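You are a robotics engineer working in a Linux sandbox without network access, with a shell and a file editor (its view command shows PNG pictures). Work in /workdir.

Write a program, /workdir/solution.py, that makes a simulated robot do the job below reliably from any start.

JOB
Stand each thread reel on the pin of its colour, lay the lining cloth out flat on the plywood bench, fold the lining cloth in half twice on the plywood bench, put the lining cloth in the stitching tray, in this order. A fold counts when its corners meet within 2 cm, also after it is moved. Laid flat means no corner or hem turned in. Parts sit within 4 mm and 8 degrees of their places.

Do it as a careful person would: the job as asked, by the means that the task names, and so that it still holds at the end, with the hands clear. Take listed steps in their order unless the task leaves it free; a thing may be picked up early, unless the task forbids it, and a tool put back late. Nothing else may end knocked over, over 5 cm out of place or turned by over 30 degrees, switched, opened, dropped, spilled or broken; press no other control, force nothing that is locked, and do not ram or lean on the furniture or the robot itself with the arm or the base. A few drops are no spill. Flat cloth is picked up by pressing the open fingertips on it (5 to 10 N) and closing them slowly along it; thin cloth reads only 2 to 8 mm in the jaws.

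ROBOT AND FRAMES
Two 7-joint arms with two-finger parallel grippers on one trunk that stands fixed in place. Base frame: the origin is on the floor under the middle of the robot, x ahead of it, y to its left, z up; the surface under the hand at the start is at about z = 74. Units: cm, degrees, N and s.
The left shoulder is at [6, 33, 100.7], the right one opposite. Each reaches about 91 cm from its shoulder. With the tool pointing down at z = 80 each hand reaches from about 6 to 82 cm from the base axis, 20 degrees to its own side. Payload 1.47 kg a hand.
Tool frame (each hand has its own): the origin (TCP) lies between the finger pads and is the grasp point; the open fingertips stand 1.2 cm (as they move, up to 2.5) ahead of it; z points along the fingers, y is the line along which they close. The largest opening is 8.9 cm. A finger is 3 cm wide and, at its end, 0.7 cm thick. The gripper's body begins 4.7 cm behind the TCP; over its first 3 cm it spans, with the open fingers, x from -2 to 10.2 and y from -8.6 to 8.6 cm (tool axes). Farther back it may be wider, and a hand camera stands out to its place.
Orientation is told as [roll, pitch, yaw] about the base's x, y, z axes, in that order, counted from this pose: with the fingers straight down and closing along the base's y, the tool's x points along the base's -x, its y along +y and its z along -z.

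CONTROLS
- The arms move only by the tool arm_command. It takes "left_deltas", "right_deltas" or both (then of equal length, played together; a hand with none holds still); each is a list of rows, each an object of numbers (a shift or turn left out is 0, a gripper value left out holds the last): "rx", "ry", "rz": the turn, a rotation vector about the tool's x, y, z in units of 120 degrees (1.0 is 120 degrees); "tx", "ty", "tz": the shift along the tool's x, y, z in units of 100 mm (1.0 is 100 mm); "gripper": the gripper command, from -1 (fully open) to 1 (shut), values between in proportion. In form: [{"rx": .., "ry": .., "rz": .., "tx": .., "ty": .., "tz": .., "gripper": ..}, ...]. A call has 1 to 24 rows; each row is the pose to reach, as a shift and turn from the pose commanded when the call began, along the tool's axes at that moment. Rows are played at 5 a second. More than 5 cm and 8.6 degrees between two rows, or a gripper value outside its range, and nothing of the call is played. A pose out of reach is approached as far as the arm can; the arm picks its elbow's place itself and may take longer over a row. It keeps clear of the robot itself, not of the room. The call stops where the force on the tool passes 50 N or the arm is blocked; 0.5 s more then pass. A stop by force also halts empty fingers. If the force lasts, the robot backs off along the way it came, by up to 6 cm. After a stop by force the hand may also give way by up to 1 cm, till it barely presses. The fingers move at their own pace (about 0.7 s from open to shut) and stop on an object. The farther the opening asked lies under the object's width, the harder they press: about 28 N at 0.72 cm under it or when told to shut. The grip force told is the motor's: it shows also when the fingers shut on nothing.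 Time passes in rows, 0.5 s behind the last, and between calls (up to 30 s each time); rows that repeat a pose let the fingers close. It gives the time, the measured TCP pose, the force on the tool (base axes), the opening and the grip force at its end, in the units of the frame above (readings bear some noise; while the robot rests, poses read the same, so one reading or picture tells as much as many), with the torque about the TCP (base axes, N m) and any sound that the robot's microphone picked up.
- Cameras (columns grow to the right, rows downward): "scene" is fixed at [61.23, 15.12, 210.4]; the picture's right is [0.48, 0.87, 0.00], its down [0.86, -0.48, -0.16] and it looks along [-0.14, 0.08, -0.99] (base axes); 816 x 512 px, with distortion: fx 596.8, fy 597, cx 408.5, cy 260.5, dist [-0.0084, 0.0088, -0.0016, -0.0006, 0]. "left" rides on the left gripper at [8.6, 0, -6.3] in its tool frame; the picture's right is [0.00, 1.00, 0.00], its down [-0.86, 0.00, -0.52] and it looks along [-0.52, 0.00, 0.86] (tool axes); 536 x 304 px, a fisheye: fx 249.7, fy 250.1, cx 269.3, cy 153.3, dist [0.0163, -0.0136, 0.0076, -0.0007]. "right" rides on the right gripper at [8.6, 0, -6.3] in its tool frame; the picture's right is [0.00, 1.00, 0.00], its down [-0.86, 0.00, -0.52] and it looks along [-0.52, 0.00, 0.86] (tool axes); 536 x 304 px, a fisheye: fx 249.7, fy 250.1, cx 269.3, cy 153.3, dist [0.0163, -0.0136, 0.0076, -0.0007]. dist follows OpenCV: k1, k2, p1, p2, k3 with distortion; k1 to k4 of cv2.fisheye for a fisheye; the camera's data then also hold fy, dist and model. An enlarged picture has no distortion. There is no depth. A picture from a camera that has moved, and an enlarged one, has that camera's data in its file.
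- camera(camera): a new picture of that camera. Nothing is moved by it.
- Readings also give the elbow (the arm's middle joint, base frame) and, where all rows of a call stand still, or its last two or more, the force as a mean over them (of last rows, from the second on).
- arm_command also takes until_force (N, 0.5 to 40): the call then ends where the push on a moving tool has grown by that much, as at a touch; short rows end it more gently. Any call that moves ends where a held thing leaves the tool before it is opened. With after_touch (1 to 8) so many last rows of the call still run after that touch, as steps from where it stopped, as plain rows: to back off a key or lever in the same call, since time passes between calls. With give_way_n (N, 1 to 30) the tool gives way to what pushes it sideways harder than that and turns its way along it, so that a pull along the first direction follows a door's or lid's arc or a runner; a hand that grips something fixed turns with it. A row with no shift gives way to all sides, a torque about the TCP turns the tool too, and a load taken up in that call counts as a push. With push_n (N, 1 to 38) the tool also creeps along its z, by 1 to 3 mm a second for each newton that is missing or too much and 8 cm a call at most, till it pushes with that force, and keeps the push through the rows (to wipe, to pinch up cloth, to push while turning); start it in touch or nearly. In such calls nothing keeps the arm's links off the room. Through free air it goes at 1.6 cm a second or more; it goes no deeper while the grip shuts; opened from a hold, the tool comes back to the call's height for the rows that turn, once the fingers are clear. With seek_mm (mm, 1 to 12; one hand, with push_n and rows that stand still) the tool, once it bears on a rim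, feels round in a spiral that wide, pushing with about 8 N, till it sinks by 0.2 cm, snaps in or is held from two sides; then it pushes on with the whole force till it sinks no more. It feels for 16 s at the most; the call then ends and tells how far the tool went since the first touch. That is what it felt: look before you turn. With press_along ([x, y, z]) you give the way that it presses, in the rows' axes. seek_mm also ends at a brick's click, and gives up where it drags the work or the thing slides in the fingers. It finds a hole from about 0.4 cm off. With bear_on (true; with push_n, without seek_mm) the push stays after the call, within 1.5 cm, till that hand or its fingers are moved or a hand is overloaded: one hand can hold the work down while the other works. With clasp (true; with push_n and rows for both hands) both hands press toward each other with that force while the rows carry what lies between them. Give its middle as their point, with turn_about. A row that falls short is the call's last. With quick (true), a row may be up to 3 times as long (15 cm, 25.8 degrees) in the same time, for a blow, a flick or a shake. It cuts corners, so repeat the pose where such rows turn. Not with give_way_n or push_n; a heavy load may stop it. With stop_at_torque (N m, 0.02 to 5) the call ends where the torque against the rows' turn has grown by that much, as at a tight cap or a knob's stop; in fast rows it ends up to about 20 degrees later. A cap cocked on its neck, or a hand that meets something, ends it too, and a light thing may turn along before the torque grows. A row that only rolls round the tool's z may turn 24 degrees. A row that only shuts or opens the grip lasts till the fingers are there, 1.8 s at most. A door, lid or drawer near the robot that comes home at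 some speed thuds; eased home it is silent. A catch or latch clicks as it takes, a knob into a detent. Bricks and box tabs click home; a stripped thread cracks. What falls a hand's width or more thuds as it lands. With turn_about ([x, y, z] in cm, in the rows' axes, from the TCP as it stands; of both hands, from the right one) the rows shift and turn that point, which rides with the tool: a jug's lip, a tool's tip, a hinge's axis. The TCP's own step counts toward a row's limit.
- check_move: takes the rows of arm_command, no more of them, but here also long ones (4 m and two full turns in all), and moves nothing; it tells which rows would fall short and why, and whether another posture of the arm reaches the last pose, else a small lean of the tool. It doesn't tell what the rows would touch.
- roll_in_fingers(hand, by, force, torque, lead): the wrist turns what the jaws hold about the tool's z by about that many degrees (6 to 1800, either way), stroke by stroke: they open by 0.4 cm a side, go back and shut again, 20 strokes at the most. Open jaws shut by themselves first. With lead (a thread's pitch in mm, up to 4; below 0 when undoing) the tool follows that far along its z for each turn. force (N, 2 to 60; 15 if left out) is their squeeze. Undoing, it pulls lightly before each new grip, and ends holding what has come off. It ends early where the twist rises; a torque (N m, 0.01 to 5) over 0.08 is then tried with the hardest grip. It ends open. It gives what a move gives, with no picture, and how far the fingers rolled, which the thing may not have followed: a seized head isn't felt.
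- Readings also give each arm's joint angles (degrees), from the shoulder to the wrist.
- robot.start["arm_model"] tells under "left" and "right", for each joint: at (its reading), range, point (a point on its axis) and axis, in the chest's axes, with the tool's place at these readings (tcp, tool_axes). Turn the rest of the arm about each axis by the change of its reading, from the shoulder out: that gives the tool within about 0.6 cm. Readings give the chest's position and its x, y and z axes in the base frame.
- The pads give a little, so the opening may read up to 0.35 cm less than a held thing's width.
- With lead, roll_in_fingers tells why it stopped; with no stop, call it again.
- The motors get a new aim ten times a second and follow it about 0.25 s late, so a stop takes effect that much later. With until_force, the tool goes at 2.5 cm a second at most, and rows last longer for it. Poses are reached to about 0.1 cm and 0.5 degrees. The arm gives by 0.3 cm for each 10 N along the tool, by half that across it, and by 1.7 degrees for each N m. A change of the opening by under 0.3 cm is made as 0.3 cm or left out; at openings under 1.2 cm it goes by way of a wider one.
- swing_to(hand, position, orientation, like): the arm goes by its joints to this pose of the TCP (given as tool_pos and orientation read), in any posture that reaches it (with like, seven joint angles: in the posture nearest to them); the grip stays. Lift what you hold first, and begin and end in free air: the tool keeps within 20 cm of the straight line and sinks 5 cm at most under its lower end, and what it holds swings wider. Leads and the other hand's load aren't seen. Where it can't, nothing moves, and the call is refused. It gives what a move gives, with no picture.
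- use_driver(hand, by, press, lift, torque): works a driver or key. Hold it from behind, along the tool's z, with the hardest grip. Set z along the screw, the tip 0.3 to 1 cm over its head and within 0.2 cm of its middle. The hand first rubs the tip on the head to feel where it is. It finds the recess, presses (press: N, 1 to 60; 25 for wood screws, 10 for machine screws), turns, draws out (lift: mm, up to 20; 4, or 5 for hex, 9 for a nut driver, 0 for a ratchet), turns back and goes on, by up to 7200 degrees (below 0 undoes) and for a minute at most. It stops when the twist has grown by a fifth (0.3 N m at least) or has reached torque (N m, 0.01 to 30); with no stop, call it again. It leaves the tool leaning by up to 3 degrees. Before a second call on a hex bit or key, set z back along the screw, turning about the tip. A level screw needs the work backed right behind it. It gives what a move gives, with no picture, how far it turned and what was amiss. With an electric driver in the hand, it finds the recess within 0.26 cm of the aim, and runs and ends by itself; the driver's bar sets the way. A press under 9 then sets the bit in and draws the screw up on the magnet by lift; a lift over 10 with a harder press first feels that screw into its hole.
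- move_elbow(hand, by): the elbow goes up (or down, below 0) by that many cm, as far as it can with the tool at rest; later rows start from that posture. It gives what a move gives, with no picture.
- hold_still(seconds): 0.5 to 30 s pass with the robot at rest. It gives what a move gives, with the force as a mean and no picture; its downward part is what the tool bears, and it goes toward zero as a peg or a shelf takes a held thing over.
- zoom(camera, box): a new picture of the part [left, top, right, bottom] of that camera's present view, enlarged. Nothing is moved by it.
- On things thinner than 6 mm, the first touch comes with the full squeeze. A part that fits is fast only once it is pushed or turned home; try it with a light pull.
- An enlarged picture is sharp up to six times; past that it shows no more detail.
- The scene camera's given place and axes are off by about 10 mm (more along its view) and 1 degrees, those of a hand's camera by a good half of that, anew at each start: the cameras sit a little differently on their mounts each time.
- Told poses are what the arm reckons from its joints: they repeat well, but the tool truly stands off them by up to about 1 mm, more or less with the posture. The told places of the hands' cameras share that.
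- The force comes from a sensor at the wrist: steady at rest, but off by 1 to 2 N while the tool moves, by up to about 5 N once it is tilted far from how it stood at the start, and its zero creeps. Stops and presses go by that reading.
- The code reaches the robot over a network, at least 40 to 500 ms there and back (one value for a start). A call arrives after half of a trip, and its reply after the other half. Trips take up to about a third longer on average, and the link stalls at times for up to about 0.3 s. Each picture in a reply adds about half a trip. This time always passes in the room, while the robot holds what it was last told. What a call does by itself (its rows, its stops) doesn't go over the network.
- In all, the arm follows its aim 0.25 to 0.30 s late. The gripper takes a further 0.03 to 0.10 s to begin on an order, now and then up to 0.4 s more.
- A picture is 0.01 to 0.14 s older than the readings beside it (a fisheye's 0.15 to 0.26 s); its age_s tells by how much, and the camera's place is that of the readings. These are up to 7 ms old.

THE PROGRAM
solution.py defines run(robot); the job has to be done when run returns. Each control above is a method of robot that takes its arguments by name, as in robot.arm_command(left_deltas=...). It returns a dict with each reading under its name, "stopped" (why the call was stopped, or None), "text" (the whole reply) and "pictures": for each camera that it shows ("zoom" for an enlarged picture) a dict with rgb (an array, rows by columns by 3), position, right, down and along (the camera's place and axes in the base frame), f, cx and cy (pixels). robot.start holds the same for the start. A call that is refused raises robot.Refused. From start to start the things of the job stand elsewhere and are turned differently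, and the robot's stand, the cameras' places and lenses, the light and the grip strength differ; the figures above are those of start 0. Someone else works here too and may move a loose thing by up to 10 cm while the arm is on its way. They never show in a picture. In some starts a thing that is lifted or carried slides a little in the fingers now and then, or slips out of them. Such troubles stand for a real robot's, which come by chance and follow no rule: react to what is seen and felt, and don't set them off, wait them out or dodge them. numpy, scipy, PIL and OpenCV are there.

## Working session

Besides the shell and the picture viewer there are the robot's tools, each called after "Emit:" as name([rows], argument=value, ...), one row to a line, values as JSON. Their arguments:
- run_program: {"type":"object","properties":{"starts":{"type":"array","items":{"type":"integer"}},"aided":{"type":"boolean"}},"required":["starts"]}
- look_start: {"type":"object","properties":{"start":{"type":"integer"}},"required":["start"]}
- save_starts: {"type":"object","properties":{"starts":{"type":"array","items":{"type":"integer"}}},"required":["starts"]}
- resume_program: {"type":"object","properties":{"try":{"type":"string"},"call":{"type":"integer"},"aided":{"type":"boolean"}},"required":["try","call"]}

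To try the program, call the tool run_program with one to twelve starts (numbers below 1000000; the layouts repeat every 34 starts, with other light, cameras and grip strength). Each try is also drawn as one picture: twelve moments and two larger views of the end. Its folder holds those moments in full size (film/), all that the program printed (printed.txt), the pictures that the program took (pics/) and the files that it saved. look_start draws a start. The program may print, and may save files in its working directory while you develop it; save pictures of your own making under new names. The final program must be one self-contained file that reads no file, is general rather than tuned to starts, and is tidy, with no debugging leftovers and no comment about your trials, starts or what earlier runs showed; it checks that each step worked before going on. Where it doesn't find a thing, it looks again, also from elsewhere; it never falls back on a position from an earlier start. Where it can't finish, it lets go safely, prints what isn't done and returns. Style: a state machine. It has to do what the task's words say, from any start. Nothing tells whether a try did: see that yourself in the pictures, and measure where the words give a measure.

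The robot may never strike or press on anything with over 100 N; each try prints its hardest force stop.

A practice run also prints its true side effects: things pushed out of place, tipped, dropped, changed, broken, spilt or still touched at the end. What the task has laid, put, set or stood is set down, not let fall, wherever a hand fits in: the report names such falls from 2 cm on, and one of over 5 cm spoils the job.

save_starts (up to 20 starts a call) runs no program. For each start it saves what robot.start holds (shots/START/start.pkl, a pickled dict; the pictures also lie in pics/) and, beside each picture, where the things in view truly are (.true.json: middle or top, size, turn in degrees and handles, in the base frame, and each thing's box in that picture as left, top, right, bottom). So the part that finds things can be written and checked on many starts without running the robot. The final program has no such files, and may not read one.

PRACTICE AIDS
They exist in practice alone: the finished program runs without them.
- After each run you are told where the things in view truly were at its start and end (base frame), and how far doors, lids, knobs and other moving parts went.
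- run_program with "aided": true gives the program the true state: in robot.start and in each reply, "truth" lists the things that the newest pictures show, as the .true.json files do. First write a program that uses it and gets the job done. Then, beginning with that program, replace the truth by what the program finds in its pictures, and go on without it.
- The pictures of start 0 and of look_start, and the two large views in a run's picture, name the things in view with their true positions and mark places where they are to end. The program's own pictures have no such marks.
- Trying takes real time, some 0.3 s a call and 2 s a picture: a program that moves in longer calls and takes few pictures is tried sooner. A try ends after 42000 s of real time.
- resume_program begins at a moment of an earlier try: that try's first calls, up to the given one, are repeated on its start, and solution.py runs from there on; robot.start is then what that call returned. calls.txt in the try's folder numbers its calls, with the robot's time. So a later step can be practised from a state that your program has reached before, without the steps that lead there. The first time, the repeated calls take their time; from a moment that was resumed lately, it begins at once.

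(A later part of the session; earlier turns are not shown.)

```bash
cd /workdir && cat src/h_cloth.py
```

```text
# ---------------------------------------------------------------- states: the cloth

PINCH_OPENING, STROKE_START = 5.5, 2.2
ARM_GIVE = 0.035  # cm for each newton
LAYER = 0.1  # cm of pressed cloth
CLOTH_AREA = CLOTH_SIDES[0] * CLOTH_SIDES[1]
P = dict(opening=(5.0, 7.0), force=(10.0, 14.0), lean=(20.0, 20.0), drag=(1.0, 1.0), inset=(2.0, 2.0), first=False,
         depth=3.0, carry="edge", carryforce=10.0, carryopen=6.0,
         corner=3.0, bisect=True, heapbisect=False, iron=True, laydrag=5.0, flip=True, step=-0.15)


@dataclass(frozen=True)
class Pinch:
    """Both fingers pressed on the cloth, to meet at a spot. They move evenly; or one stays on the
    spot, higher by a step, while the other sweeps toward it."""
    spot: np.ndarray
    sweep: np.ndarray
    opening: float
    force: float = 10.0
    layers: int = 1
    step: float = None

    def pose(self, turn, opening, z):
        if self.step is None:
            return turn.touching(at(self.spot, z + LAYER * (self.layers - 1)), opening)
        tip = math.degrees(math.asin(self.step / (opening + 1.4)))
        return turn.leaning(tip * self.sweep).touching(at(self.spot - opening / 2 * self.sweep, z), opening)


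class ClothStates:
    """The states that lay the cloth out, fold it and put it in the tray."""

    def begin_cloth(self):
        self.place.heap = []
        self.fallback = self.recover_cloth
        return self.look_at_cloth

    def look_at_cloth(self):
        """Tells from the cloth's outline how far the job has come, and so what is next."""
        last, self.cloth = self.cloth, self.place.cloth_outline()
        self.folds = self.folds_seen()
        if self.folds is None or self.folds > len(self.closed):
            self.folds, self.closed = None, []
            gain = self.cloth.area - (last.area if last else 0.0)
            if self.nearly_flat() and (not self.smoothed or self.smoothed < 3 and gain > 8.0):
                return self.smooth_cloth
            self.tries["stuck"] = 0 if gain > 0.04 * self.cloth.area else self.tries["stuck"] + 1
            return self.lift_cloth
        self.closed = self.closed[:self.folds]
        if self.folds < 2:
            return self.fold_cloth
        return None if self.place.in_tray(self.cloth.rim) else self.carry_cloth

    def folds_seen(self):
        """How often the cloth is neatly folded, 0 if it lies flat; None if it is neither."""
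        sides = self.cloth.sides
        for halved in itertools.product((0, 1), (0, 1)):
            folds = sum(halved)
            wanted = np.tile(np.divide(CLOTH_SIDES, np.exp2(halved)), 2)
            off = min(np.abs(np.roll(sides, k) - wanted).max() for k in (0, 1))
            if max(off, self.cloth.unevenness) < (1.1, 2.0, 2.5)[folds]:
                return folds
        return None

    def nearly_flat(self):
        return self.cloth.area > 0.88 * CLOTH_AREA and self.cloth.unevenness < 4.0

    def cloth_routes(self, options, **how):
        if not all(options.values()):
            return []
        if len(options) == 1:
            how["other"] = self.place.parking(OTHER[next(iter(options))]).postures
        return self.body.routes_together(options, PINCH_OPENING, self.place.blocks(), **how)

    def pinch_options(self, hand, pinches, outboard, onward):
        """The ways to take one of some pinches and go on, best with the camera outboard; onward
        yields costs and further poses for a pinch and a turn of the tool."""
        grips = []
        for (rank, pinch), side, tilt in itertools.product(enumerate(pinches), (90, -90), (0, 7, -7, 16, -16, 28, -28, 42)):
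            turn = self.body.arm[hand].unwound(Pose.tilted(at(pinch.spot, BENCH_Z), bearing(pinch.sweep) + side, tilt))
            grip = pinch.pose(turn, pinch.opening, BENCH_Z)
            cost = abs(tilt) + 40 * rank + 10 * (way(turn.heading) @ outboard < 0)
            grips.append((cost, [grip.at_height(TRAVEL_Z), grip], (pinch, turn)))
        clear = [route.keys for route in self.body.routes(hand, grips, PINCH_OPENING, self.place.blocks()) if route.room > 0]
        grips = sorted((grip for grip in grips if any(grip[1] is keys for keys in clear)), key=lambda grip: grip[0])
        return [(cost + more, keys + poses, note) for cost, keys, note in grips[:9] for more, poses in onward(*note)]

    def approach(self, routes):
        for hand in set(HANDS) - {route.hand for route in routes}:
            self.place.park(hand)
        for route in sorted(routes, key=lambda route: -route.keys[0].pos[0]):
            self.place.go(route)
        self.body.move({**{route.hand: route.keys[1].raised(7.0) for route in routes},
                        "open": {route.hand: route.note[0].opening for route in routes}})

    def press(self, grips):
        """Puts the open fingers down on the cloth. grips: for each hand a pinch and the turn of the
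        tool. Returns the poses aimed at, and the height to which each hand has to go for its force."""
        body = self.body

        def poses(z):
            return {hand: pinch.pose(turn, pinch.opening, z) for hand, (pinch, turn) in grips.items()}

        free = {hand: body.force(hand)[2] for hand in grips}
        body.move({**poses(BENCH_Z + 1.8), "speed": 10.0, "open": {hand: pinch.opening for hand, (pinch, _) in grips.items()}},
                  {**poses(BENCH_Z), "speed": 4.0})
        return poses(BENCH_Z), {
            hand: BENCH_Z + ARM_GIVE * np.clip(body.force(hand)[2] - free[hand] - pinch.force, -20.0, 10.0 * (pinch.step is None))
            for hand, (pinch, _) in grips.items()}

    def pinch(self, grips):
        """Presses the open fingers on the cloth, shuts them along the bench and eases off."""
        aims, heights = self.press(grips)
        tracks = {}
        for hand, (pinch, turn) in grips.items():
            openings = [pinch.opening, *np.linspace(pinch.opening, 0.0, P.get("rows", 11)), 0.0, 0.0]
            tracks[hand] = [(pinch.pose(turn, opening, heights[hand] if opening > 0.3 else BENCH_Z + 0.2), opening)
                            for opening in openings]
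        self.holding = {**self.holding, **grips}
        self.body.check(self.body.play(tracks, aims))
        self.note_holds()

    def note_holds(self):
        self.holding = {hand: grip for hand, grip in self.holding.items() if self.body.opening(hand) > 0.05}

    def stroke(self, grips):
        """Presses the fingers on the cloth, opens them along the bench and takes them up."""
        aims, heights = self.press({hand: (replace(pinch, opening=STROKE_START), turn) for hand, (pinch, turn) in grips.items()})
        tracks = {}
        for hand, (pinch, turn) in grips.items():
            z = heights[hand]
            steps = [(opening, z) for opening in np.linspace(STROKE_START, pinch.opening, 7)]
            steps += [(pinch.opening, height) for height in (z, z + 1.0, *np.linspace(z + 4.0, TRAVEL_Z - 2.0, 4))]
            tracks[hand] = [(pinch.pose(turn, opening, height), opening) for opening, height in steps]
        self.body.check(self.body.play(tracks, aims))

    def let_cloth_go(self, grips, iron):
        """Opens the fingers just over the bench, perhaps irons out the ridge that they held, and takes them up."""
        def leg(opening, z, **more):
            return {**{hand: pinch.pose(turn, opening, z) for hand, (pinch, turn) in grips.items()},
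                    "open": dict.fromkeys(grips, opening), **more}

        legs = [leg(STROKE_START, BENCH_Z + 0.7, speed=3.0, wait=0.2)]
        legs += [leg(opening, BENCH_Z + (0.0 if iron else 0.7), speed=3.0) for opening in np.linspace(STROKE_START, 6.5, 5)]
        self.body.move(*legs, leg(6.5, BENCH_Z + 3.0, speed=8.0), leg(6.5, TRAVEL_Z - 2.0))
        self.holding = {}

    # Laying it out.

    def places_to_lay(self, width, front=28.0):
        """Frames for the cloth's near edge on the bare bench, the best first."""
        place = self.place
        depth = CLOTH_SIDES[int(width < np.mean(CLOTH_SIDES))]
        shape = Grid((0.0, -0.5), (1.01, 0.51), 1 / 16).points(0.0)[..., :2].reshape(-1, 2) * [depth, width]
        frames = [Frame(place.corner + [ahead, aside], turn) for ahead in (3.0, 5.5, 8.0, 11.0)
                  for aside in np.arange(45.0, 95.0) for turn in range(-20, 21, 4)]
        blocks = [block(place.tray.centre, TRAY_HALF, yaw=place.tray.yaw, rounding=1.0), *place.board_blocks()]
        points = np.array([frame.place(shape) for frame in frames])
        free = gaps(at(points, BENCH_Z - 30.0), blocks).min(1)
        nearest = points[..., 0].min(1)
        cost = (4 * np.maximum(2.5 - free, 0) - 0.3 * np.minimum(free, 6.0) + 6 * np.maximum(place.corner[0] + 2.5 - nearest, 0)
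                + 0.3 * np.abs(nearest - front) + np.array([abs(f.yaw) / 5 + abs(f.centre[1]) / 10 for f in frames]))
        best = []
        for k in np.argsort(cost)[:400]:
            if all(length(frames[k].centre - f.centre) + abs(frames[k].yaw - f.yaw) / 4 > 2.4 for f in best):
                best.append(frames[k])
        return best[:14]

    def lift_routes(self, tips):
        """Routes on which hands take tips of the cloth and hold it up between them, ready to be stretched."""
        points = {hand: tip.point for hand, tip in tips.items()}
        middle = self.cloth.rim.mean(0)
        chords = {hand: points.get(OTHER[hand], middle) - points[hand] for hand in tips}
        width = np.clip(length(chords["left"]) - 5.0, 17.0, 30.0) if len(tips) == 2 else 0.0
        hang = self.lane.place([26.0, 0.0])
        options = {}
        for hand, tip in tips.items():
            toward = 1 if (tip.ways[0] - tip.ways[1]) @ chords[hand] > 0 else -1
            along = tip.ways[toward < 0]
            swing = wrap(-90 * SIDE[hand] - bearing(chords[hand])) + wrap(bearing(chords[hand]) - bearing(along))
            end = hang + [0.0, SIDE[hand] * width / 2]
            turned = width / 2 * unit(unit(-chords[hand]) + [0.0, SIDE[hand]])
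            midway = (np.mean(list(points.values()), 0) + hang) / 2 + turned

            def onward(pinch, turn, arm=self.body.arm[hand], swing=swing * (width > 0), midway=midway, end=end):
                for lean in (0.0, 25.0):
                    yield lean / 5, [turn.touching(at(pinch.spot, BENCH_Z + 9.0)),
                                     arm.reaching(at(midway, 102.0), turn.heading + swing / 2, lean * way(arm.outward(midway))),
                                     arm.reaching(at(end, 122.0), turn.heading + swing, lean * way(arm.outward(end)))]

            inward, halving = toward * across(along), unit(np.add(*tip.ways))
            pinches = [Pinch(tip.point + (2.0 + skew / 40) * along + 4.0 * inward, way(skew) @ [inward, along], PINCH_OPENING, step=0.0)
                       for skew in (0.0, 40.0)]
            if P["bisect" if self.cloth.area > 0.6 * CLOTH_AREA else "heapbisect"]:
                pinches.insert(0, Pinch(tip.point + P["corner"] * halving, across(halving), 2 * P["corner"] - 1.0))
            options[hand] = self.pinch_options(hand, pinches, -halving, onward)
        return self.cloth_routes(options)

    def lays_away(self, routes):
        """Whether the cloth is to be trailed away from the robot. That keeps its upper side up, or
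        turns it over if what is turned in could not be stroked out from above."""
        if len(routes) < 2 or self.cloth.area < 0.7 * CLOTH_AREA:
            return False
        spots = {route.hand: route.note[0].spot for route in routes}
        behind = (self.cloth.rim.mean(0) - spots["right"]) @ across(spots["left"] - spots["right"]) > 0
        return behind != bool(self.smoothed and P["flip"])

    def lift_choices(self):
        """Yields lists of ways to take the cloth, the best first: by two tips, or else by one."""
        cloth = self.cloth
        pairs = [pair for pair in itertools.combinations(cloth.tips, 2) if length(pair[0].point - pair[1].point) > 17]
        pairs.sort(key=lambda pair: -cloth.worth(*pair))
        stuck = self.tries["stuck"] % 4 if cloth.area < 0.8 * CLOTH_AREA else 0
        for pair in pairs[stuck // 2:8] if stuck < 3 else []:
            yield [dict(zip(HANDS, pair)), dict(zip(HANDS, pair[::-1]))]
        for tip in sorted(cloth.tips, key=lambda tip: -tip.quality):
            yield [{hand: tip} for hand in HANDS]

    def lift_cloth(self):
        """Takes the cloth by what look like the ends of an edge, holds it up and stretches it."""
        body = self.body
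        self.lane = self.places_to_lay(CLOTH_SIDES[0])[0]
        plans = (list(filter(None, map(self.lift_routes, ways))) for ways in self.lift_choices())
        routes = min(next(filter(None, plans), [[]]), key=lambda routes: total_price(routes) + 30 * self.lays_away(routes))
        if not routes:
            raise Setback("no hand can take the lining cloth")
        self.away, self.turning_over, self.smoothed = self.lays_away(routes), bool(self.smoothed and P["flip"]), 0
        self.approach(routes)
        grips = {route.hand: route.note for route in routes}
        self.pinch(grips)
        missed = {hand: (replace(pinch, spot=pinch.spot + 2.0 * unit(self.cloth.rim.mean(0) - pinch.spot)), turn)
                  for hand, (pinch, turn) in grips.items() if hand not in self.holding}
        if missed:
            body.move({hand: body.pose(hand).raised(2.0) for hand in missed})
            self.pinch(missed)
        if len(self.holding) < len(routes):
            raise Setback("the lining cloth is not in the fingers")
        body.move(*[{route.hand: route.keys[k] for route in routes} for k in (2, 3, 4)])
        if len(routes) == 2:
            spare = (np.hypot(*CLOTH_SIDES) - 6.0 - length(routes[0].keys[4].tips - routes[1].keys[4].tips)) / 2
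            body.attempt({r.hand: r.keys[4].shifted([0.0, SIDE[r.hand] * spare]) for r in routes}, speed=2.5,
                         until_force=2.5)
        return self.lay_cloth

    def lay_routes(self, frame, width, away, drag):
        """Routes to trail the hanging cloth out in a frame, toward the robot or away from it."""
        span = CLOTH_SIDES[int(width + 4.0 < np.mean(CLOTH_SIDES))]
        hang, back = span - 2.0 + 4.0 * (width < 28.0), frame.axes[0] * (-1 if away else 1)
        options = {}
        for hand in self.holding:
            arm, here = self.body.arm[hand], self.body.pose(hand)
            spot, heading = frame.place([span - 2.5 if away else 2.5, SIDE[hand] * width / 2]), here.heading + frame.yaw
            letting = Pinch(spot, way(heading + 90), 6.5)
            start = at(spot + (hang + drag + 2.0) * back, BENCH_Z + hang + 2.5 + min(drag, 0.0) / 2)
            options[hand] = []
            for tilt, tip, lean in itertools.product((0, 14, -14, 28, -28), (0, 15, -15), (0, 20, 40)):
                turn = Pose.tilted(here.pos, heading, tilt).leaning(tip * letting.sweep)
                keys = [here, arm.reaching(start, heading, lean * back), turn.touching(at(spot + 4.0 * back, BENCH_Z + 3.5)),
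                        letting.pose(turn, 0.0, BENCH_Z + 0.7), letting.pose(turn, letting.opening, BENCH_Z), turn.to(at(spot, TRAVEL_Z))]
                options[hand].append((abs(tilt) + 3 * abs(tip) + lean / 2, keys, (letting, turn)))
        return self.cloth_routes(options, onward=True)

    def lay_cloth(self):
        """Lowers the hanging cloth while drawing it along, so that it trails out on the bench."""
        body = self.body
        self.note_holds()
        if not self.holding:
            return self.recover_cloth
        for hand in set(HANDS) - set(self.holding):
            self.place.park(hand)
        width = length(body.pose("left").tips - body.pose("right").tips) - 0.8 if len(self.holding) == 2 else 0.0
        frames = self.places_to_lay(np.clip(width + 4.0, *CLOTH_SIDES))
        widths = sorted({min(width, side - 3.0) for side in CLOTH_SIDES}, reverse=True)
        ways = [(frame, widths[0], True, drag) for frame in frames[:5] for drag in (P["laydrag"], 0.0) if self.away]
        ways += [(frame, w, False, drag) for w in widths for frame in frames for drag in (P["laydrag"], 0.0, -8.0)]
        way_laid, routes = next(((how, routes) for how in ways for routes in [self.lay_routes(*how)] if routes), (None, None))
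        if not routes:
            raise Setback("there is no way to lay the lining cloth down")
        self.way_laid = way_laid
        out, low, down = ({route.hand: route.keys[k] for route in routes} for k in (1, 2, 3))
        body.move({**out, "wait": 0.4}, low, {**down, "speed": 8.0})
        ridged = all(pinch.step is None for pinch, _ in self.holding.values())
        self.let_cloth_go({route.hand: route.note for route in routes},
                          P["iron"] and ridged and not self.turning_over and way_laid[2] == self.away)
        return self.look_at_cloth

    def strokes(self):
        """The strokes toward the places where the cloth is shortest of its whole outline."""
        cloth, wanting = self.cloth, []
        for corner, ahead, back, side in cloth.whole_corners():
            near = cloth.shortfall(corner)
            inward = unit(max(near @ ahead, 0.3) * ahead + max(near @ back, 0.3) * back)
            aside = sum(1.5 * max(1 - 1.414 * (inward @ edge), 0.0) * edge for edge in (ahead, back))
            wanting.append((length(near) + 0.6, corner + aside, inward, length(near)))
            for point in corner + np.linspace(7.0, side - 7.0, 9)[:, None] * ahead:
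                short = length(cloth.shortfall(point))
                wanting.append((short, point, across(ahead), short))
        strokes = []
        for need, point, inward, short in sorted(wanting, key=lambda want: -want[0]):
            opening = min(2 * short + 4.5, MAX_OPENING)
            if need > 1.3 and all(length(point - s.spot + s.opening * s.sweep) > 13.0 for s in strokes):
                strokes.append(Pinch(point + opening * inward, inward, opening, 7.0, step=P["step"]))
        return strokes[:4]

    def smooth_cloth(self):
        """Strokes out what is turned in: one finger holds the cloth while the other moves toward the edge."""
        self.smoothed += 1
        for stroke in sorted(self.strokes(), key=lambda stroke: stroke.spot[1]):
            def onward(pinch, turn):
                yield 0.0, [pinch.pose(turn, STROKE_START, BENCH_Z)]

            plans = [self.cloth_routes({hand: self.pinch_options(hand, [stroke], 0 * stroke.sweep, onward)}) for hand in HANDS]
            for route in sorted(itertools.chain(*plans), key=lambda route: route.price)[:1]:
                self.place.park(OTHER[route.hand])
                self.place.go(route)
                self.stroke({route.hand: route.note})
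        return self.look_at_cloth

    # Folding it.

    def trailing(self, hand, spot, back, turn, hang, drag, lean, z):
        """The poses to lower a hanging fold to a spot so that it trails out behind, and to leave it."""
        arm = self.body.arm[hand]
        poses = [arm.reaching(at(spot + run * back, z + height), turn.heading, turn.lean + share * lean * back)
                 for run, height, share in ((hang + drag + 1.5, hang + 1.5, 0.0), (3.0, 2.0, 1.0), (0.0, 0.0, 1.0))]
        opened = poses[-1].touching(at(spot - 1.0 * back, z), 3.5)
        return poses + [opened, opened.at_height(TRAVEL_Z)]

    def fold_routes(self, crease, hang, folds, swing, frame):
        """Routes for both hands to lift the cloth by the ends of a crease, swing it and lay it down in a frame."""
        plans = []
        middle, back = crease.mean(0), frame.axes[0]
        for hands in (HANDS, HANDS[::-1]):
            options = {}
            for hand, end in zip(hands, crease):
                outboard = unit(end - middle)
                pinch = Pinch(end - P["inset"][folds] * outboard, across(unit(crease[1] - crease[0])), P["opening"][folds], P["force"][folds], 2 ** folds)
                spot = frame.centre + Frame(np.zeros(2), swing).place(pinch.spot - middle)

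                def onward(pinch, turn, hand=hand, spot=spot):
                    up = self.body.arm[hand].reaching(at(pinch.spot, BENCH_Z + hang + 1.0), turn.heading, turn.lean)
                    for lean in (P["lean"][folds], 0.0, -15.0):
                        yield abs(lean - P["lean"][folds]), [up] + self.trailing(
                            hand, spot, back, turn.turned(swing, turn.pos), hang - 1.0, P["drag"][folds], lean, BENCH_Z + 0.5 * 2 ** folds)

                options[hand] = self.pinch_options(hand, [pinch], outboard, onward)
            plans.append(self.cloth_routes(options))
        return min(filter(None, plans), key=total_price, default=[])

    def plan_fold(self, corners, folds):
        """The price and the routes of the best next fold."""
        plans = [(math.inf, [], [])]
        sides = length(np.roll(corners, -1, 0) - corners)
        middles = (np.roll(corners, -1, 0) + corners) / 2
        home = self.places_to_lay(CLOTH_SIDES[0])[0].place([17.0, 0.0])
        for k in [np.argmax(sides[:2] + sides[2:])] if folds else (0, 1):
            crease, hang = middles[k::2], sides[k::2].mean() / 2
            for swing, sign in itertools.product((0.0, 35.0, -35.0), (1, -1)):
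                yaw = bearing(crease[1] - crease[0]) + swing + 90 * sign
                frame = Frame(home - (hang / 2 - 1.5) * way(yaw), yaw)
                if min(plan[0] for plan in plans) < abs(swing):
                    continue
                routes = self.fold_routes(crease, hang, folds, swing, frame)
                if routes:
                    half = length(crease[1] - crease[0]) / 2
                    laid = frame.place([(-1.5, -half), (hang - 1.5, -half), (hang - 1.5, half), (-1.5, half)])
                    closed = [Frame(np.zeros(2), swing).place(side) for side in self.closed] + [-way(yaw)]
                    then = getattr(self.carry_route(laid, closed), "price", 500) / 4 if folds else 0.0
                    plans.append((total_price(routes) + abs(swing) / 3 + then + 25 * (hang < 20.0 and not folds), routes, closed))
        return min(plans, key=lambda plan: plan[0])

    def put_fold_down(self, routes):
        body = self.body
        *hung, low, down, opened, clear = ({route.hand: route.keys[k] for route in routes} for k in range(2, len(routes[0].keys)))
        body.move(*hung, {"wait": 0.4}, speed=14.0)
        body.move(low, {**down, "speed": 6.0}, speed=12.0)
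        body.move({**opened, "open": dict.fromkeys(opened, 3.5), "speed": 3.0, "wait": 0.2}, clear)
        self.holding = {}
        return self.look_at_cloth

    def fold_cloth(self):
        body = self.body
        _, routes, closed = self.plan_fold(self.cloth.corners, self.folds)
        self.tries["pinches"] += 1
        if not routes or self.tries["pinches"] > 4:
            self.tries["pinches"] = 0
            return self.lift_cloth
        self.approach(routes)
        grips = {route.hand: route.note for route in routes}
        order = sorted(HANDS, key=lambda hand: -grips[hand][0].spot @ self.closed[0]) if self.folds else HANDS
        for hands in [order[:1], order[1:]] if self.folds and P["first"] else [order]:
            self.pinch({hand: grips[hand] for hand in hands})
        if len(self.holding) < 2 or self.folds and not self.single[order[1]] + 0.065 < body.opening(order[1]) < 0.8:
            self.let_cloth_go(grips, True)
            return self.look_at_cloth
        self.single = {hand: min(body.opening(hand), 0.22) for hand in HANDS}
        self.closed, self.tries["pinches"] = closed, 0
        return self.put_fold_down(routes)

    # Putting it away.

    def carry_poses(self, hand, pinch, turn, inward, span):
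        """Yields costs and poses to lay the folded cloth, held at the middle of a side, in the tray."""
        arm, tray = self.body.arm[hand], self.place.tray
        hanging = span - 2.0
        for quarter, lean in itertools.product(range(4), (0.0, 20.0)):
            back = way(tray.yaw + 90 * quarter)
            swing = wrap(bearing(back) - bearing(inward))
            spot = tray.place(TRAY_BAY) + (2.0 - span / 2) * back
            start = hanging + TRAY_BAY_HALF[quarter % 2] - span / 2 - 1.8
            poses = [turn.touching(at(pinch.spot + 0.3 * hanging * inward, BENCH_Z + 0.7 * hanging)),
                     arm.reaching(at(pinch.spot + 0.5 * hanging * inward, 85.0 + hanging), turn.heading)]
            for run, z in ((start, 85.0 + hanging), (start, TRAY_FLOOR_Z + hanging + 1.5),
                           (3.0, TRAY_FLOOR_Z + 3.5), (0.0, TRAY_FLOOR_Z + 1.0)):
                poses.append(arm.reaching(at(spot + run * back, z), turn.heading + swing, lean * back * (run < start)))
            opened = poses[-1].touching(at(spot, TRAY_FLOOR_Z + 1.0), 3.5)
            cost = abs(swing) / 10 + 1.5 * length(poses[-1].lean) + 4 * (quarter % 2 == 0)
            yield cost, poses + [opened, opened.at_height(TRAVEL_Z)]

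    def carry_route(self, corners, closed):
        """The best route for a hand to take the folded cloth by the middle of its last fold."""
        middles = (np.roll(corners, -1, 0) + corners) / 2
        k = np.argmax(middles @ closed[-1])
        inward, span = across(unit(corners[k - 3] - corners[k])), length(middles[k - 2] - middles[k])
        pinch = Pinch(middles[k] + 2.0 * inward, across(inward), P["carryopen"], P["carryforce"], 4)
        plans = [self.cloth_routes({hand: self.pinch_options(hand, [pinch], -inward, lambda *grip: self.carry_poses(hand, *grip, inward, span))})
                 for hand in HANDS]
        return min(itertools.chain(*plans), key=lambda route: route.price, default=None)

    def carry_cloth(self):
        route = self.carry_route(self.cloth.corners, self.closed)
        if route is None:
            return self.lift_cloth
        self.approach([route])
        self.pinch({route.hand: route.note})
        if not self.holding:
            raise Setback("the lining cloth is not in the fingers")
        return self.put_fold_down([route])

    def recover_cloth(self):
        """After a setback: a hanging cloth is laid down, a low one let go; then hands up and another look."""
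        body = self.body
        self.note_holds()
        self.tries["hanging"] += 1
        if any(body.pose(hand).pos[2] > TRAVEL_Z for hand in self.holding) and self.tries["hanging"] % 3:
            return self.lay_cloth
        if self.holding:
            body.attempt({hand: body.pose(hand).at_height(BENCH_Z + 4.0) for hand in self.holding}, until_force=8)
        body.move({"open": dict.fromkeys(HANDS, PINCH_OPENING), "wait": 0.6})
        self.holding = {}
        for hand in HANDS:
            body.withdraw(hand, TRAVEL_Z, self.place.blocks())
        return self.look_at_cloth
```

```bash
cd /workdir && cat src/a_head.py src/c_body.py src/z_main.py
```

```text
import itertools
import math
from collections import Counter
from contextlib import suppress
from dataclasses import dataclass, replace
from functools import cached_property

import cv2
import numpy as np
from scipy import ndimage
from scipy.optimize import least_squares
from scipy.spatial.transform import Rotation

HANDS = ("left", "right")
SIDE = {"left": 1.0, "right": -1.0}
OTHER = {"left": "right", "right": "left"}
UP = np.array([0.0, 0.0, 1.0])
MAX_OPENING = 8.9

# Sizes of the things of the job, in cm.
BENCH_Z, BENCH_DEPTH, BENCH_WIDTH = 74.0, 79.0, 116.5
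BOARD_HALF, BOARD_THICKNESS = (15.0, 4.0), 0.9
REEL_RADIUS, REEL_HEIGHT, BORE_RADIUS = 1.5, 5.6, 0.46
TRAY_HALF, TRAY_RIM_Z, TRAY_FLOOR_Z = (14.0, 19.0), 77.5, 74.5
TRAY_BAY, TRAY_BAY_HALF = (0.0, -3.5), (13.0, 14.5)
PIN_ROW, PIN_SPACING, PIN_TOP_Z = 14.7, 5.4, 79.5
DISC_RADIUS, DISC_Z = 2.2, 76.0
SEATED_TOP_Z = DISC_Z + REEL_HEIGHT
CLOTH_SIDES, CLOTH_THICKNESS = (37.1, 43.0), 0.2
COLOURS = ("pink", "black", "white", "blue", "yellow")


def unit(v):
    v = np.asarray(v, float)
    return v / np.maximum(np.linalg.norm(v, axis=-1, keepdims=True), 1e-9)


def length(v):
    return np.linalg.norm(np.asarray(v, float), axis=-1)


def wrap(angle):
    return (angle + 180.0) % 360.0 - 180.0


def bearing(v):
    return math.degrees(math.atan2(v[1], v[0]))


def way(angle):
    return np.array([math.cos(math.radians(angle)), math.sin(math.radians(angle))])


def across(v):
    return np.array([-v[1], v[0]])


def at(xy, z):
    """Points of the plan, put at a height."""
    xy = np.asarray(xy, float)[..., :2]
    return np.concatenate([xy, np.broadcast_to(np.asarray(z, float)[..., None], xy.shape[:-1] + (1,))], -1)


def turning(vector):
    """The matrix of a rotation vector in degrees."""
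    return cv2.Rodrigues(np.radians(np.asarray(vector, float)))[0]


def spokes(count):
    angles = np.arange(count) * 2 * np.pi / count
    return np.column_stack([np.cos(angles), np.sin(angles)])


# ---------------------------------------------------------------- motion

SWIVELS = (0.0, -25.0, 25.0)


class Setback(Exception):
    """A step has not gone as planned; the state machine looks again and decides anew."""


class NoWay(Setback):
    """An arm can't get where it should; it has touched nothing."""


def block(centre, half=(0.0, 0.0), top=300.0, bottom=0.0, yaw=0.0, rounding=0.0):
    """An upright obstacle: a box in the plan, grown by rounding."""
    return [centre[0], centre[1], *half, *way(yaw), rounding, bottom, top]


def gaps(points, blocks):
    """The distance of each point from the nearest block; below zero inside."""
    nearest = np.full(points.shape[:-1], np.inf)
    for x, y, half_x, half_y, c, s, rounding, bottom, top in blocks:
        dx, dy = points[..., 0] - x, points[..., 1] - y
        a, b = np.abs(c * dx + s * dy) - half_x, np.abs(c * dy - s * dx) - half_y
        side = np.hypot(np.maximum(a, 0), np.maximum(b, 0)) + np.minimum(np.maximum(a, b), 0) - rounding
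        over = np.maximum(points[..., 2] - top, bottom - points[..., 2])
        gap = np.hypot(np.maximum(side, 0), np.maximum(over, 0)) + np.minimum(np.maximum(side, over), 0)
        nearest = np.minimum(nearest, gap)
    return nearest


def apart(balls, other_balls):
    """The room to spare between the balls of the two arms, for each pair of postures."""
    (middles, radii), (others, other_radii) = balls, other_balls
    squares = (np.square(middles).sum(2)[:, :, None] + np.square(others).sum(2)[:, None]
               - 2 * middles @ others.transpose(0, 2, 1))
    return (np.sqrt(np.maximum(squares, 0)) - radii[:, None] - other_radii).min((1, 2)) - 2.0


def between(keys, counts):
    """The poses along key poses, so many to each leg."""
    return [a.blend(b, k / n) for a, b, n in zip(keys, keys[1:], counts) for k in range(1, n + 1)]


def steps_needed(a, b, shift, turn):
    turned = abs(b.heading - a.heading) + length(np.subtract(b.lean, a.lean))
    return max(1, math.ceil(max(length(b.pos - a.pos) / shift, turned / turn)))


def leg_counts(options):
    """How many poses each leg needs to be checked at, whichever of the options is taken."""
    return np.max([[steps_needed(a, b, 4.0, 12.0) for a, b in zip(keys, keys[1:])]
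                   for _, keys, *_ in options], 0).astype(int)


@dataclass
class Route:
    """Key poses for a hand, the postures along them, and the least room to spare in cm."""
    hand: str
    keys: list
    postures: np.ndarray
    room: float
    cost: float
    note: object = None

    @property
    def price(self):
        return self.cost + 40 * max(0.0, 1.0 - self.room)


def total_price(routes):
    return sum(route.price for route in routes)


class Body:
    """The two arms: their readings, and moves that keep clear of the blocks around them."""

    MARGINS = np.repeat([2.0, 0.7, 0.1], [len(ARM_BALLS), len(HAND_BALLS), 2 * len(FINGER_BALLS)])

    def __init__(self, robot):
        self.robot = robot
        self.readings = dict(robot.start)
        self.arm = {h: Arm(h, robot.start["chest position"]) for h in HANDS}

    def call(self, control, **arguments):
        reply = getattr(self.robot, control)(**arguments)
        self.readings.update(reply)
        return reply

    @staticmethod
    def check(reply):
        if reply["stopped"]:
            raise Setback(reply["stopped"])

    def opening(self, hand):
        return self.readings[hand + "_width"]

    def force(self, hand):
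        return np.array(self.readings[hand + "_ft_force"])

    def joints(self, hand):
        return np.array(self.readings[hand + "_joint angles"], float)

    def pose(self, hand):
        """The measured pose; its heading is unwound as the wrist joint is."""
        turn = Rotation.from_euler("xyz", self.readings[hand + "_orientation"], degrees=True)
        pose = Pose.from_axes(self.readings[hand + "_tool_pos"], turn.as_matrix() * [-1.0, 1.0, -1.0])
        return self.arm[hand].unwound(pose, self.joints(hand)[6])

    # Planning.

    def room(self, hand, postures, opening, blocks, other=None):
        """For each posture, the room to spare among blocks and beside the other arm's postures."""
        middles, radii = self.arm[hand].balls(postures.reshape(-1, 7), opening)
        spare = gaps(middles, blocks) - radii - self.MARGINS
        solid = len(ARM_BALLS) + len(HAND_BALLS)
        above = middles[:, :solid, 2] - BENCH_Z - (radii + self.MARGINS)[:solid]
        room = np.minimum(spare.min(1), above.min(1))
        if other is not None:
            room = np.minimum(room, apart((middles, radii), self.arm[OTHER[hand]].balls(other.reshape(-1, 7), opening)))
        return room.reshape(postures.shape[:-1])

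    def routes(self, hand, options, opening, blocks, other=None, counts=None, onward=False):
        """The routes for those options that a hand can follow, from any posture or onward from its
        present one. An option is a cost, a list of key poses and perhaps a note."""
        arm = self.arm[hand]
        if onward:
            swivels, first = np.zeros(len(options)), np.tile(self.joints(hand), (len(options), 1))
        else:
            swivels = np.repeat(SWIVELS, len(options))
            first, reached = arm.solve([option[1][0] for option in options] * len(SWIVELS), swivels)
            options = list(itertools.compress(options * len(SWIVELS), reached))
            swivels, first = swivels[reached], first[reached]
        if not options:
            return []
        counts = leg_counts(options) if counts is None else counts
        postures, kept = arm.follow(first, [between(option[1], counts) for option in options])
        if not kept.any():
            return []
        rooms = self.room(hand, postures[kept], opening, blocks, other).min(1)
        return [Route(hand, options[k][1], postures[k], room, options[k][0] + abs(swivels[k]) / 10, *options[k][2:])
                for k, room in zip(np.flatnonzero(kept), rooms)]

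    def clear_route(self, hand, options, opening, blocks, **how):
        """The cheapest route with room to spare, or None."""
        options = sorted(options, key=lambda option: option[0])
        for first in range(0, len(options), 40):
            routes = [r for r in self.routes(hand, options[first:first + 40], opening, blocks, **how) if r.room > 0]
            if routes:
                return min(routes, key=lambda route: route.price)
        return None

    def best_route(self, hand, options, opening, blocks):
        """The same beside the other arm as it stands; there has to be one."""
        route = self.clear_route(hand, options, opening, blocks, other=self.joints(OTHER[hand]))
        if route is None:
            raise NoWay(f"no clear route for the {hand} hand")
        return route

    def routes_together(self, options, opening, blocks, **how):
        """The cheapest routes that hands can follow in step, given options for each; none if there are none."""
        counts = leg_counts(itertools.chain(*options.values()))
        choices = []
        for hand in sorted(options, reverse=True):
            choices.append([route for route in self.routes(hand, options[hand], opening, blocks, counts=counts, **how)
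                            if route.room > 0])
            if not choices[-1]:
                return []
        balls = {id(route): self.arm[route.hand].balls(route.postures, opening) for route in itertools.chain(*choices)}
        for routes in sorted(itertools.product(*choices), key=total_price)[:400]:
            first = routes[0]
            if all(apart(balls[id(first)], balls[id(route)]).min() > 0 for route in routes[1:]):
                return list(routes)
        return []

    def swing_room(self, hand, starts, ends, blocks):
        """The room to spare along swings between postures."""
        shares = np.linspace(0.0, 1.0, 17)[:, None]
        postures = starts[:, None] * (1 - shares) + ends[:, None] * shares
        return self.room(hand, postures, self.opening(hand), blocks, self.joints(OTHER[hand]))

    # Moving.

    def swing(self, hand, posture, splits=3):
        """Goes to a posture by the joints, in parts if the tool would stray far from a straight line."""
        arm = self.arm[hand]
        postures = np.linspace(self.joints(hand), posture, 9)
        pos, axes = arm.tool(*arm.links(postures))
        strays = length(pos - np.linspace(pos[0], pos[-1], 9)).max() > 19 or pos[:, 2].min() < pos[::8, 2].min() - 4
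        if not (strays and splits):
            orientation = Rotation.from_matrix(axes[-1] * [-1.0, 1.0, -1.0]).as_euler("xyz", degrees=True)
            try:
                return self.check(self.call("swing_to", hand=hand, position=pos[-1].tolist(),
                                            orientation=orientation.tolist(), like=posture.tolist()))
            except self.robot.Refused as refusal:
                if not splits:
                    raise NoWay(str(refusal)) from refusal
        self.swing(hand, postures[4], splits - 1)
        return self.swing(hand, posture, splits - 1)

    def travel(self, route, blocks):
        """Swings a hand to the beginning of a route, by way of another posture if need be."""
        hand, arm = route.hand, self.arm[route.hand]
        start, end = self.joints(hand)[None], route.postures[:1]
        direct = self.swing_room(hand, start, end, blocks)[0]
        needed = min(direct[0] - 0.5, direct[-1] - 0.5, 0.0)
        if direct.min() < needed:
            here, there = self.pose(hand), route.keys[0]
            poses = [here.blend(there, t).shifted([ahead, aside, up]) for aside in (0.0, -12.0)
                     for ahead in (0.0, 10.0, -12.0) for up in (4.0, 10.0, -5.0, 18.0) for t in (0.5, 0.0, 1.0)]
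            stops, reached = arm.solve(poses * len(SWIVELS), np.repeat(SWIVELS, len(poses)))
            followed, kept = arm.follow(start.repeat(len(poses), 0), [between([here, pose], [8]) for pose in poses])
            stops, reached = np.vstack([stops, followed[:, -1]]), np.concatenate([reached, kept])
            room = np.minimum(self.swing_room(hand, start, stops, blocks), self.swing_room(hand, stops, end, blocks))
            room = np.where(reached, np.minimum(room.min(1), needed), -np.inf)
            if max(room.max(), direct.min()) < needed - 1.0:
                raise NoWay(f"no clear way for the {hand} arm")
            if room.max() > direct.min():
                self.swing(hand, stops[room.argmax()])
        self.swing(hand, end[0])

    def withdraw(self, hand, height, blocks):
        """Takes a hand up to a height, by the way that leaves most room."""
        here = self.pose(hand)
        ends = [here.at_height(max(height, here.pos[2])).shifted(by) for by in [(0.0, 0.0), *5.0 * spokes(8)]]
        starts = np.tile(self.joints(hand), (len(ends), 1))
        postures, kept = self.arm[hand].follow(starts, [between([here, end], [6]) for end in ends])
        room = self.room(hand, postures, self.opening(hand), blocks, self.joints(OTHER[hand]))
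        self.attempt({hand: ends[np.argmax(np.minimum(room, 0.0).mean(1) + kept)]}, speed=12.0)

    def play(self, tracks, aims=None, **options):
        """Plays lists of (pose, opening), a list for each hand, and returns the last reply. Hands
        that press on something go on from the aims that they were last given."""
        count = len(next(iter(tracks.values())))
        aims = aims or {h: self.pose(h) for h in tracks}
        for first in range(0, count, 24):
            rows = {h + "_deltas": self.rows(t[first - 1][0] if first else aims[h], t[first:first + 24])
                    for h, t in tracks.items()}
            reply = self.call("arm_command", **rows, **options)
            if reply["stopped"]:
                break
        return reply

    @staticmethod
    def rows(now, track):
        back = now.axes.T
        rows = []
        for pose, opening in track:
            shift = back @ (pose.pos - now.pos) / 10.0
            turn = Rotation.from_matrix(back @ pose.axes).as_rotvec(degrees=True) / 120.0
            row = dict(zip(("tx", "ty", "tz", "rx", "ry", "rz"), map(float, (*shift, *turn))))
            if opening is not None:
                row["gripper"] = float(np.clip(1.0 - 2.0 * opening / MAX_OPENING, -1.0, 1.0))
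            rows.append(row)
        return rows

    def attempt(self, *legs, speed=22.0, **options):
        """Goes through legs and returns the last reply. A leg maps hands to poses and may hold
        "speed" (cm/s), "open" (hands to openings) and "wait" (seconds at its end)."""
        hands = [h for h in HANDS if any(h in leg or h in leg.get("open", {}) for leg in legs)]
        last = {h: self.pose(h) for h in hands}
        tracks = {h: [] for h in hands}
        for leg in legs:
            goal = {h: leg.get(h, last[h]) for h in hands}
            count = max(steps_needed(last[h], goal[h], leg.get("speed", speed) / 5.0, 7.5) for h in hands)
            for h in hands:
                poses = between([last[h], goal[h]], [count]) + [goal[h]] * round(5 * leg.get("wait", 0))
                tracks[h] += [(pose, leg.get("open", {}).get(h)) for pose in poses]
            last = goal
        return self.play(tracks, **options)

    def move(self, *legs, **options):
        """The same for a move that must not be stopped."""
        self.check(self.attempt(*legs, **options))


# ---------------------------------------------------------------- the state machine

MOST_STATES, MOST_SETBACKS, MOST_SECONDS = 400, 40, 3000.0


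class Job(ReelStates, ClothStates):
    """Each state does one step, checks it and returns the next state. A setback leads to the
    fallback state of the present part of the job."""

    def __init__(self, robot):
        self.body = Body(robot)
        self.place = Workplace(self.body)
        self.fallback = self.survey
        self.tries = Counter()
        self.colour = self.hand = self.tilt = self.spot = self.lying = None
        self.last_seen = at(self.place.corner + [25.0, 95.0], BENCH_Z)
        self.gripping, self.barred = False, []
        self.cloth = self.folds = self.lane = self.single = None
        self.holding, self.closed, self.smoothed = {}, [], 0
        self.away = self.turning_over = False

    def run(self):
        state = self.survey
        for _ in range(MOST_STATES):
            if not state or self.tries["setbacks"] > MOST_SETBACKS or self.body.readings["time_s"] > MOST_SECONDS:
                break
            try:
                state = self.enter(state)
            except (Setback, self.body.robot.Refused):
                self.tries["setbacks"] += 1
                state = self.fallback

    def enter(self, state):
        return state()


def run(robot):
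    Job(robot).run()
```

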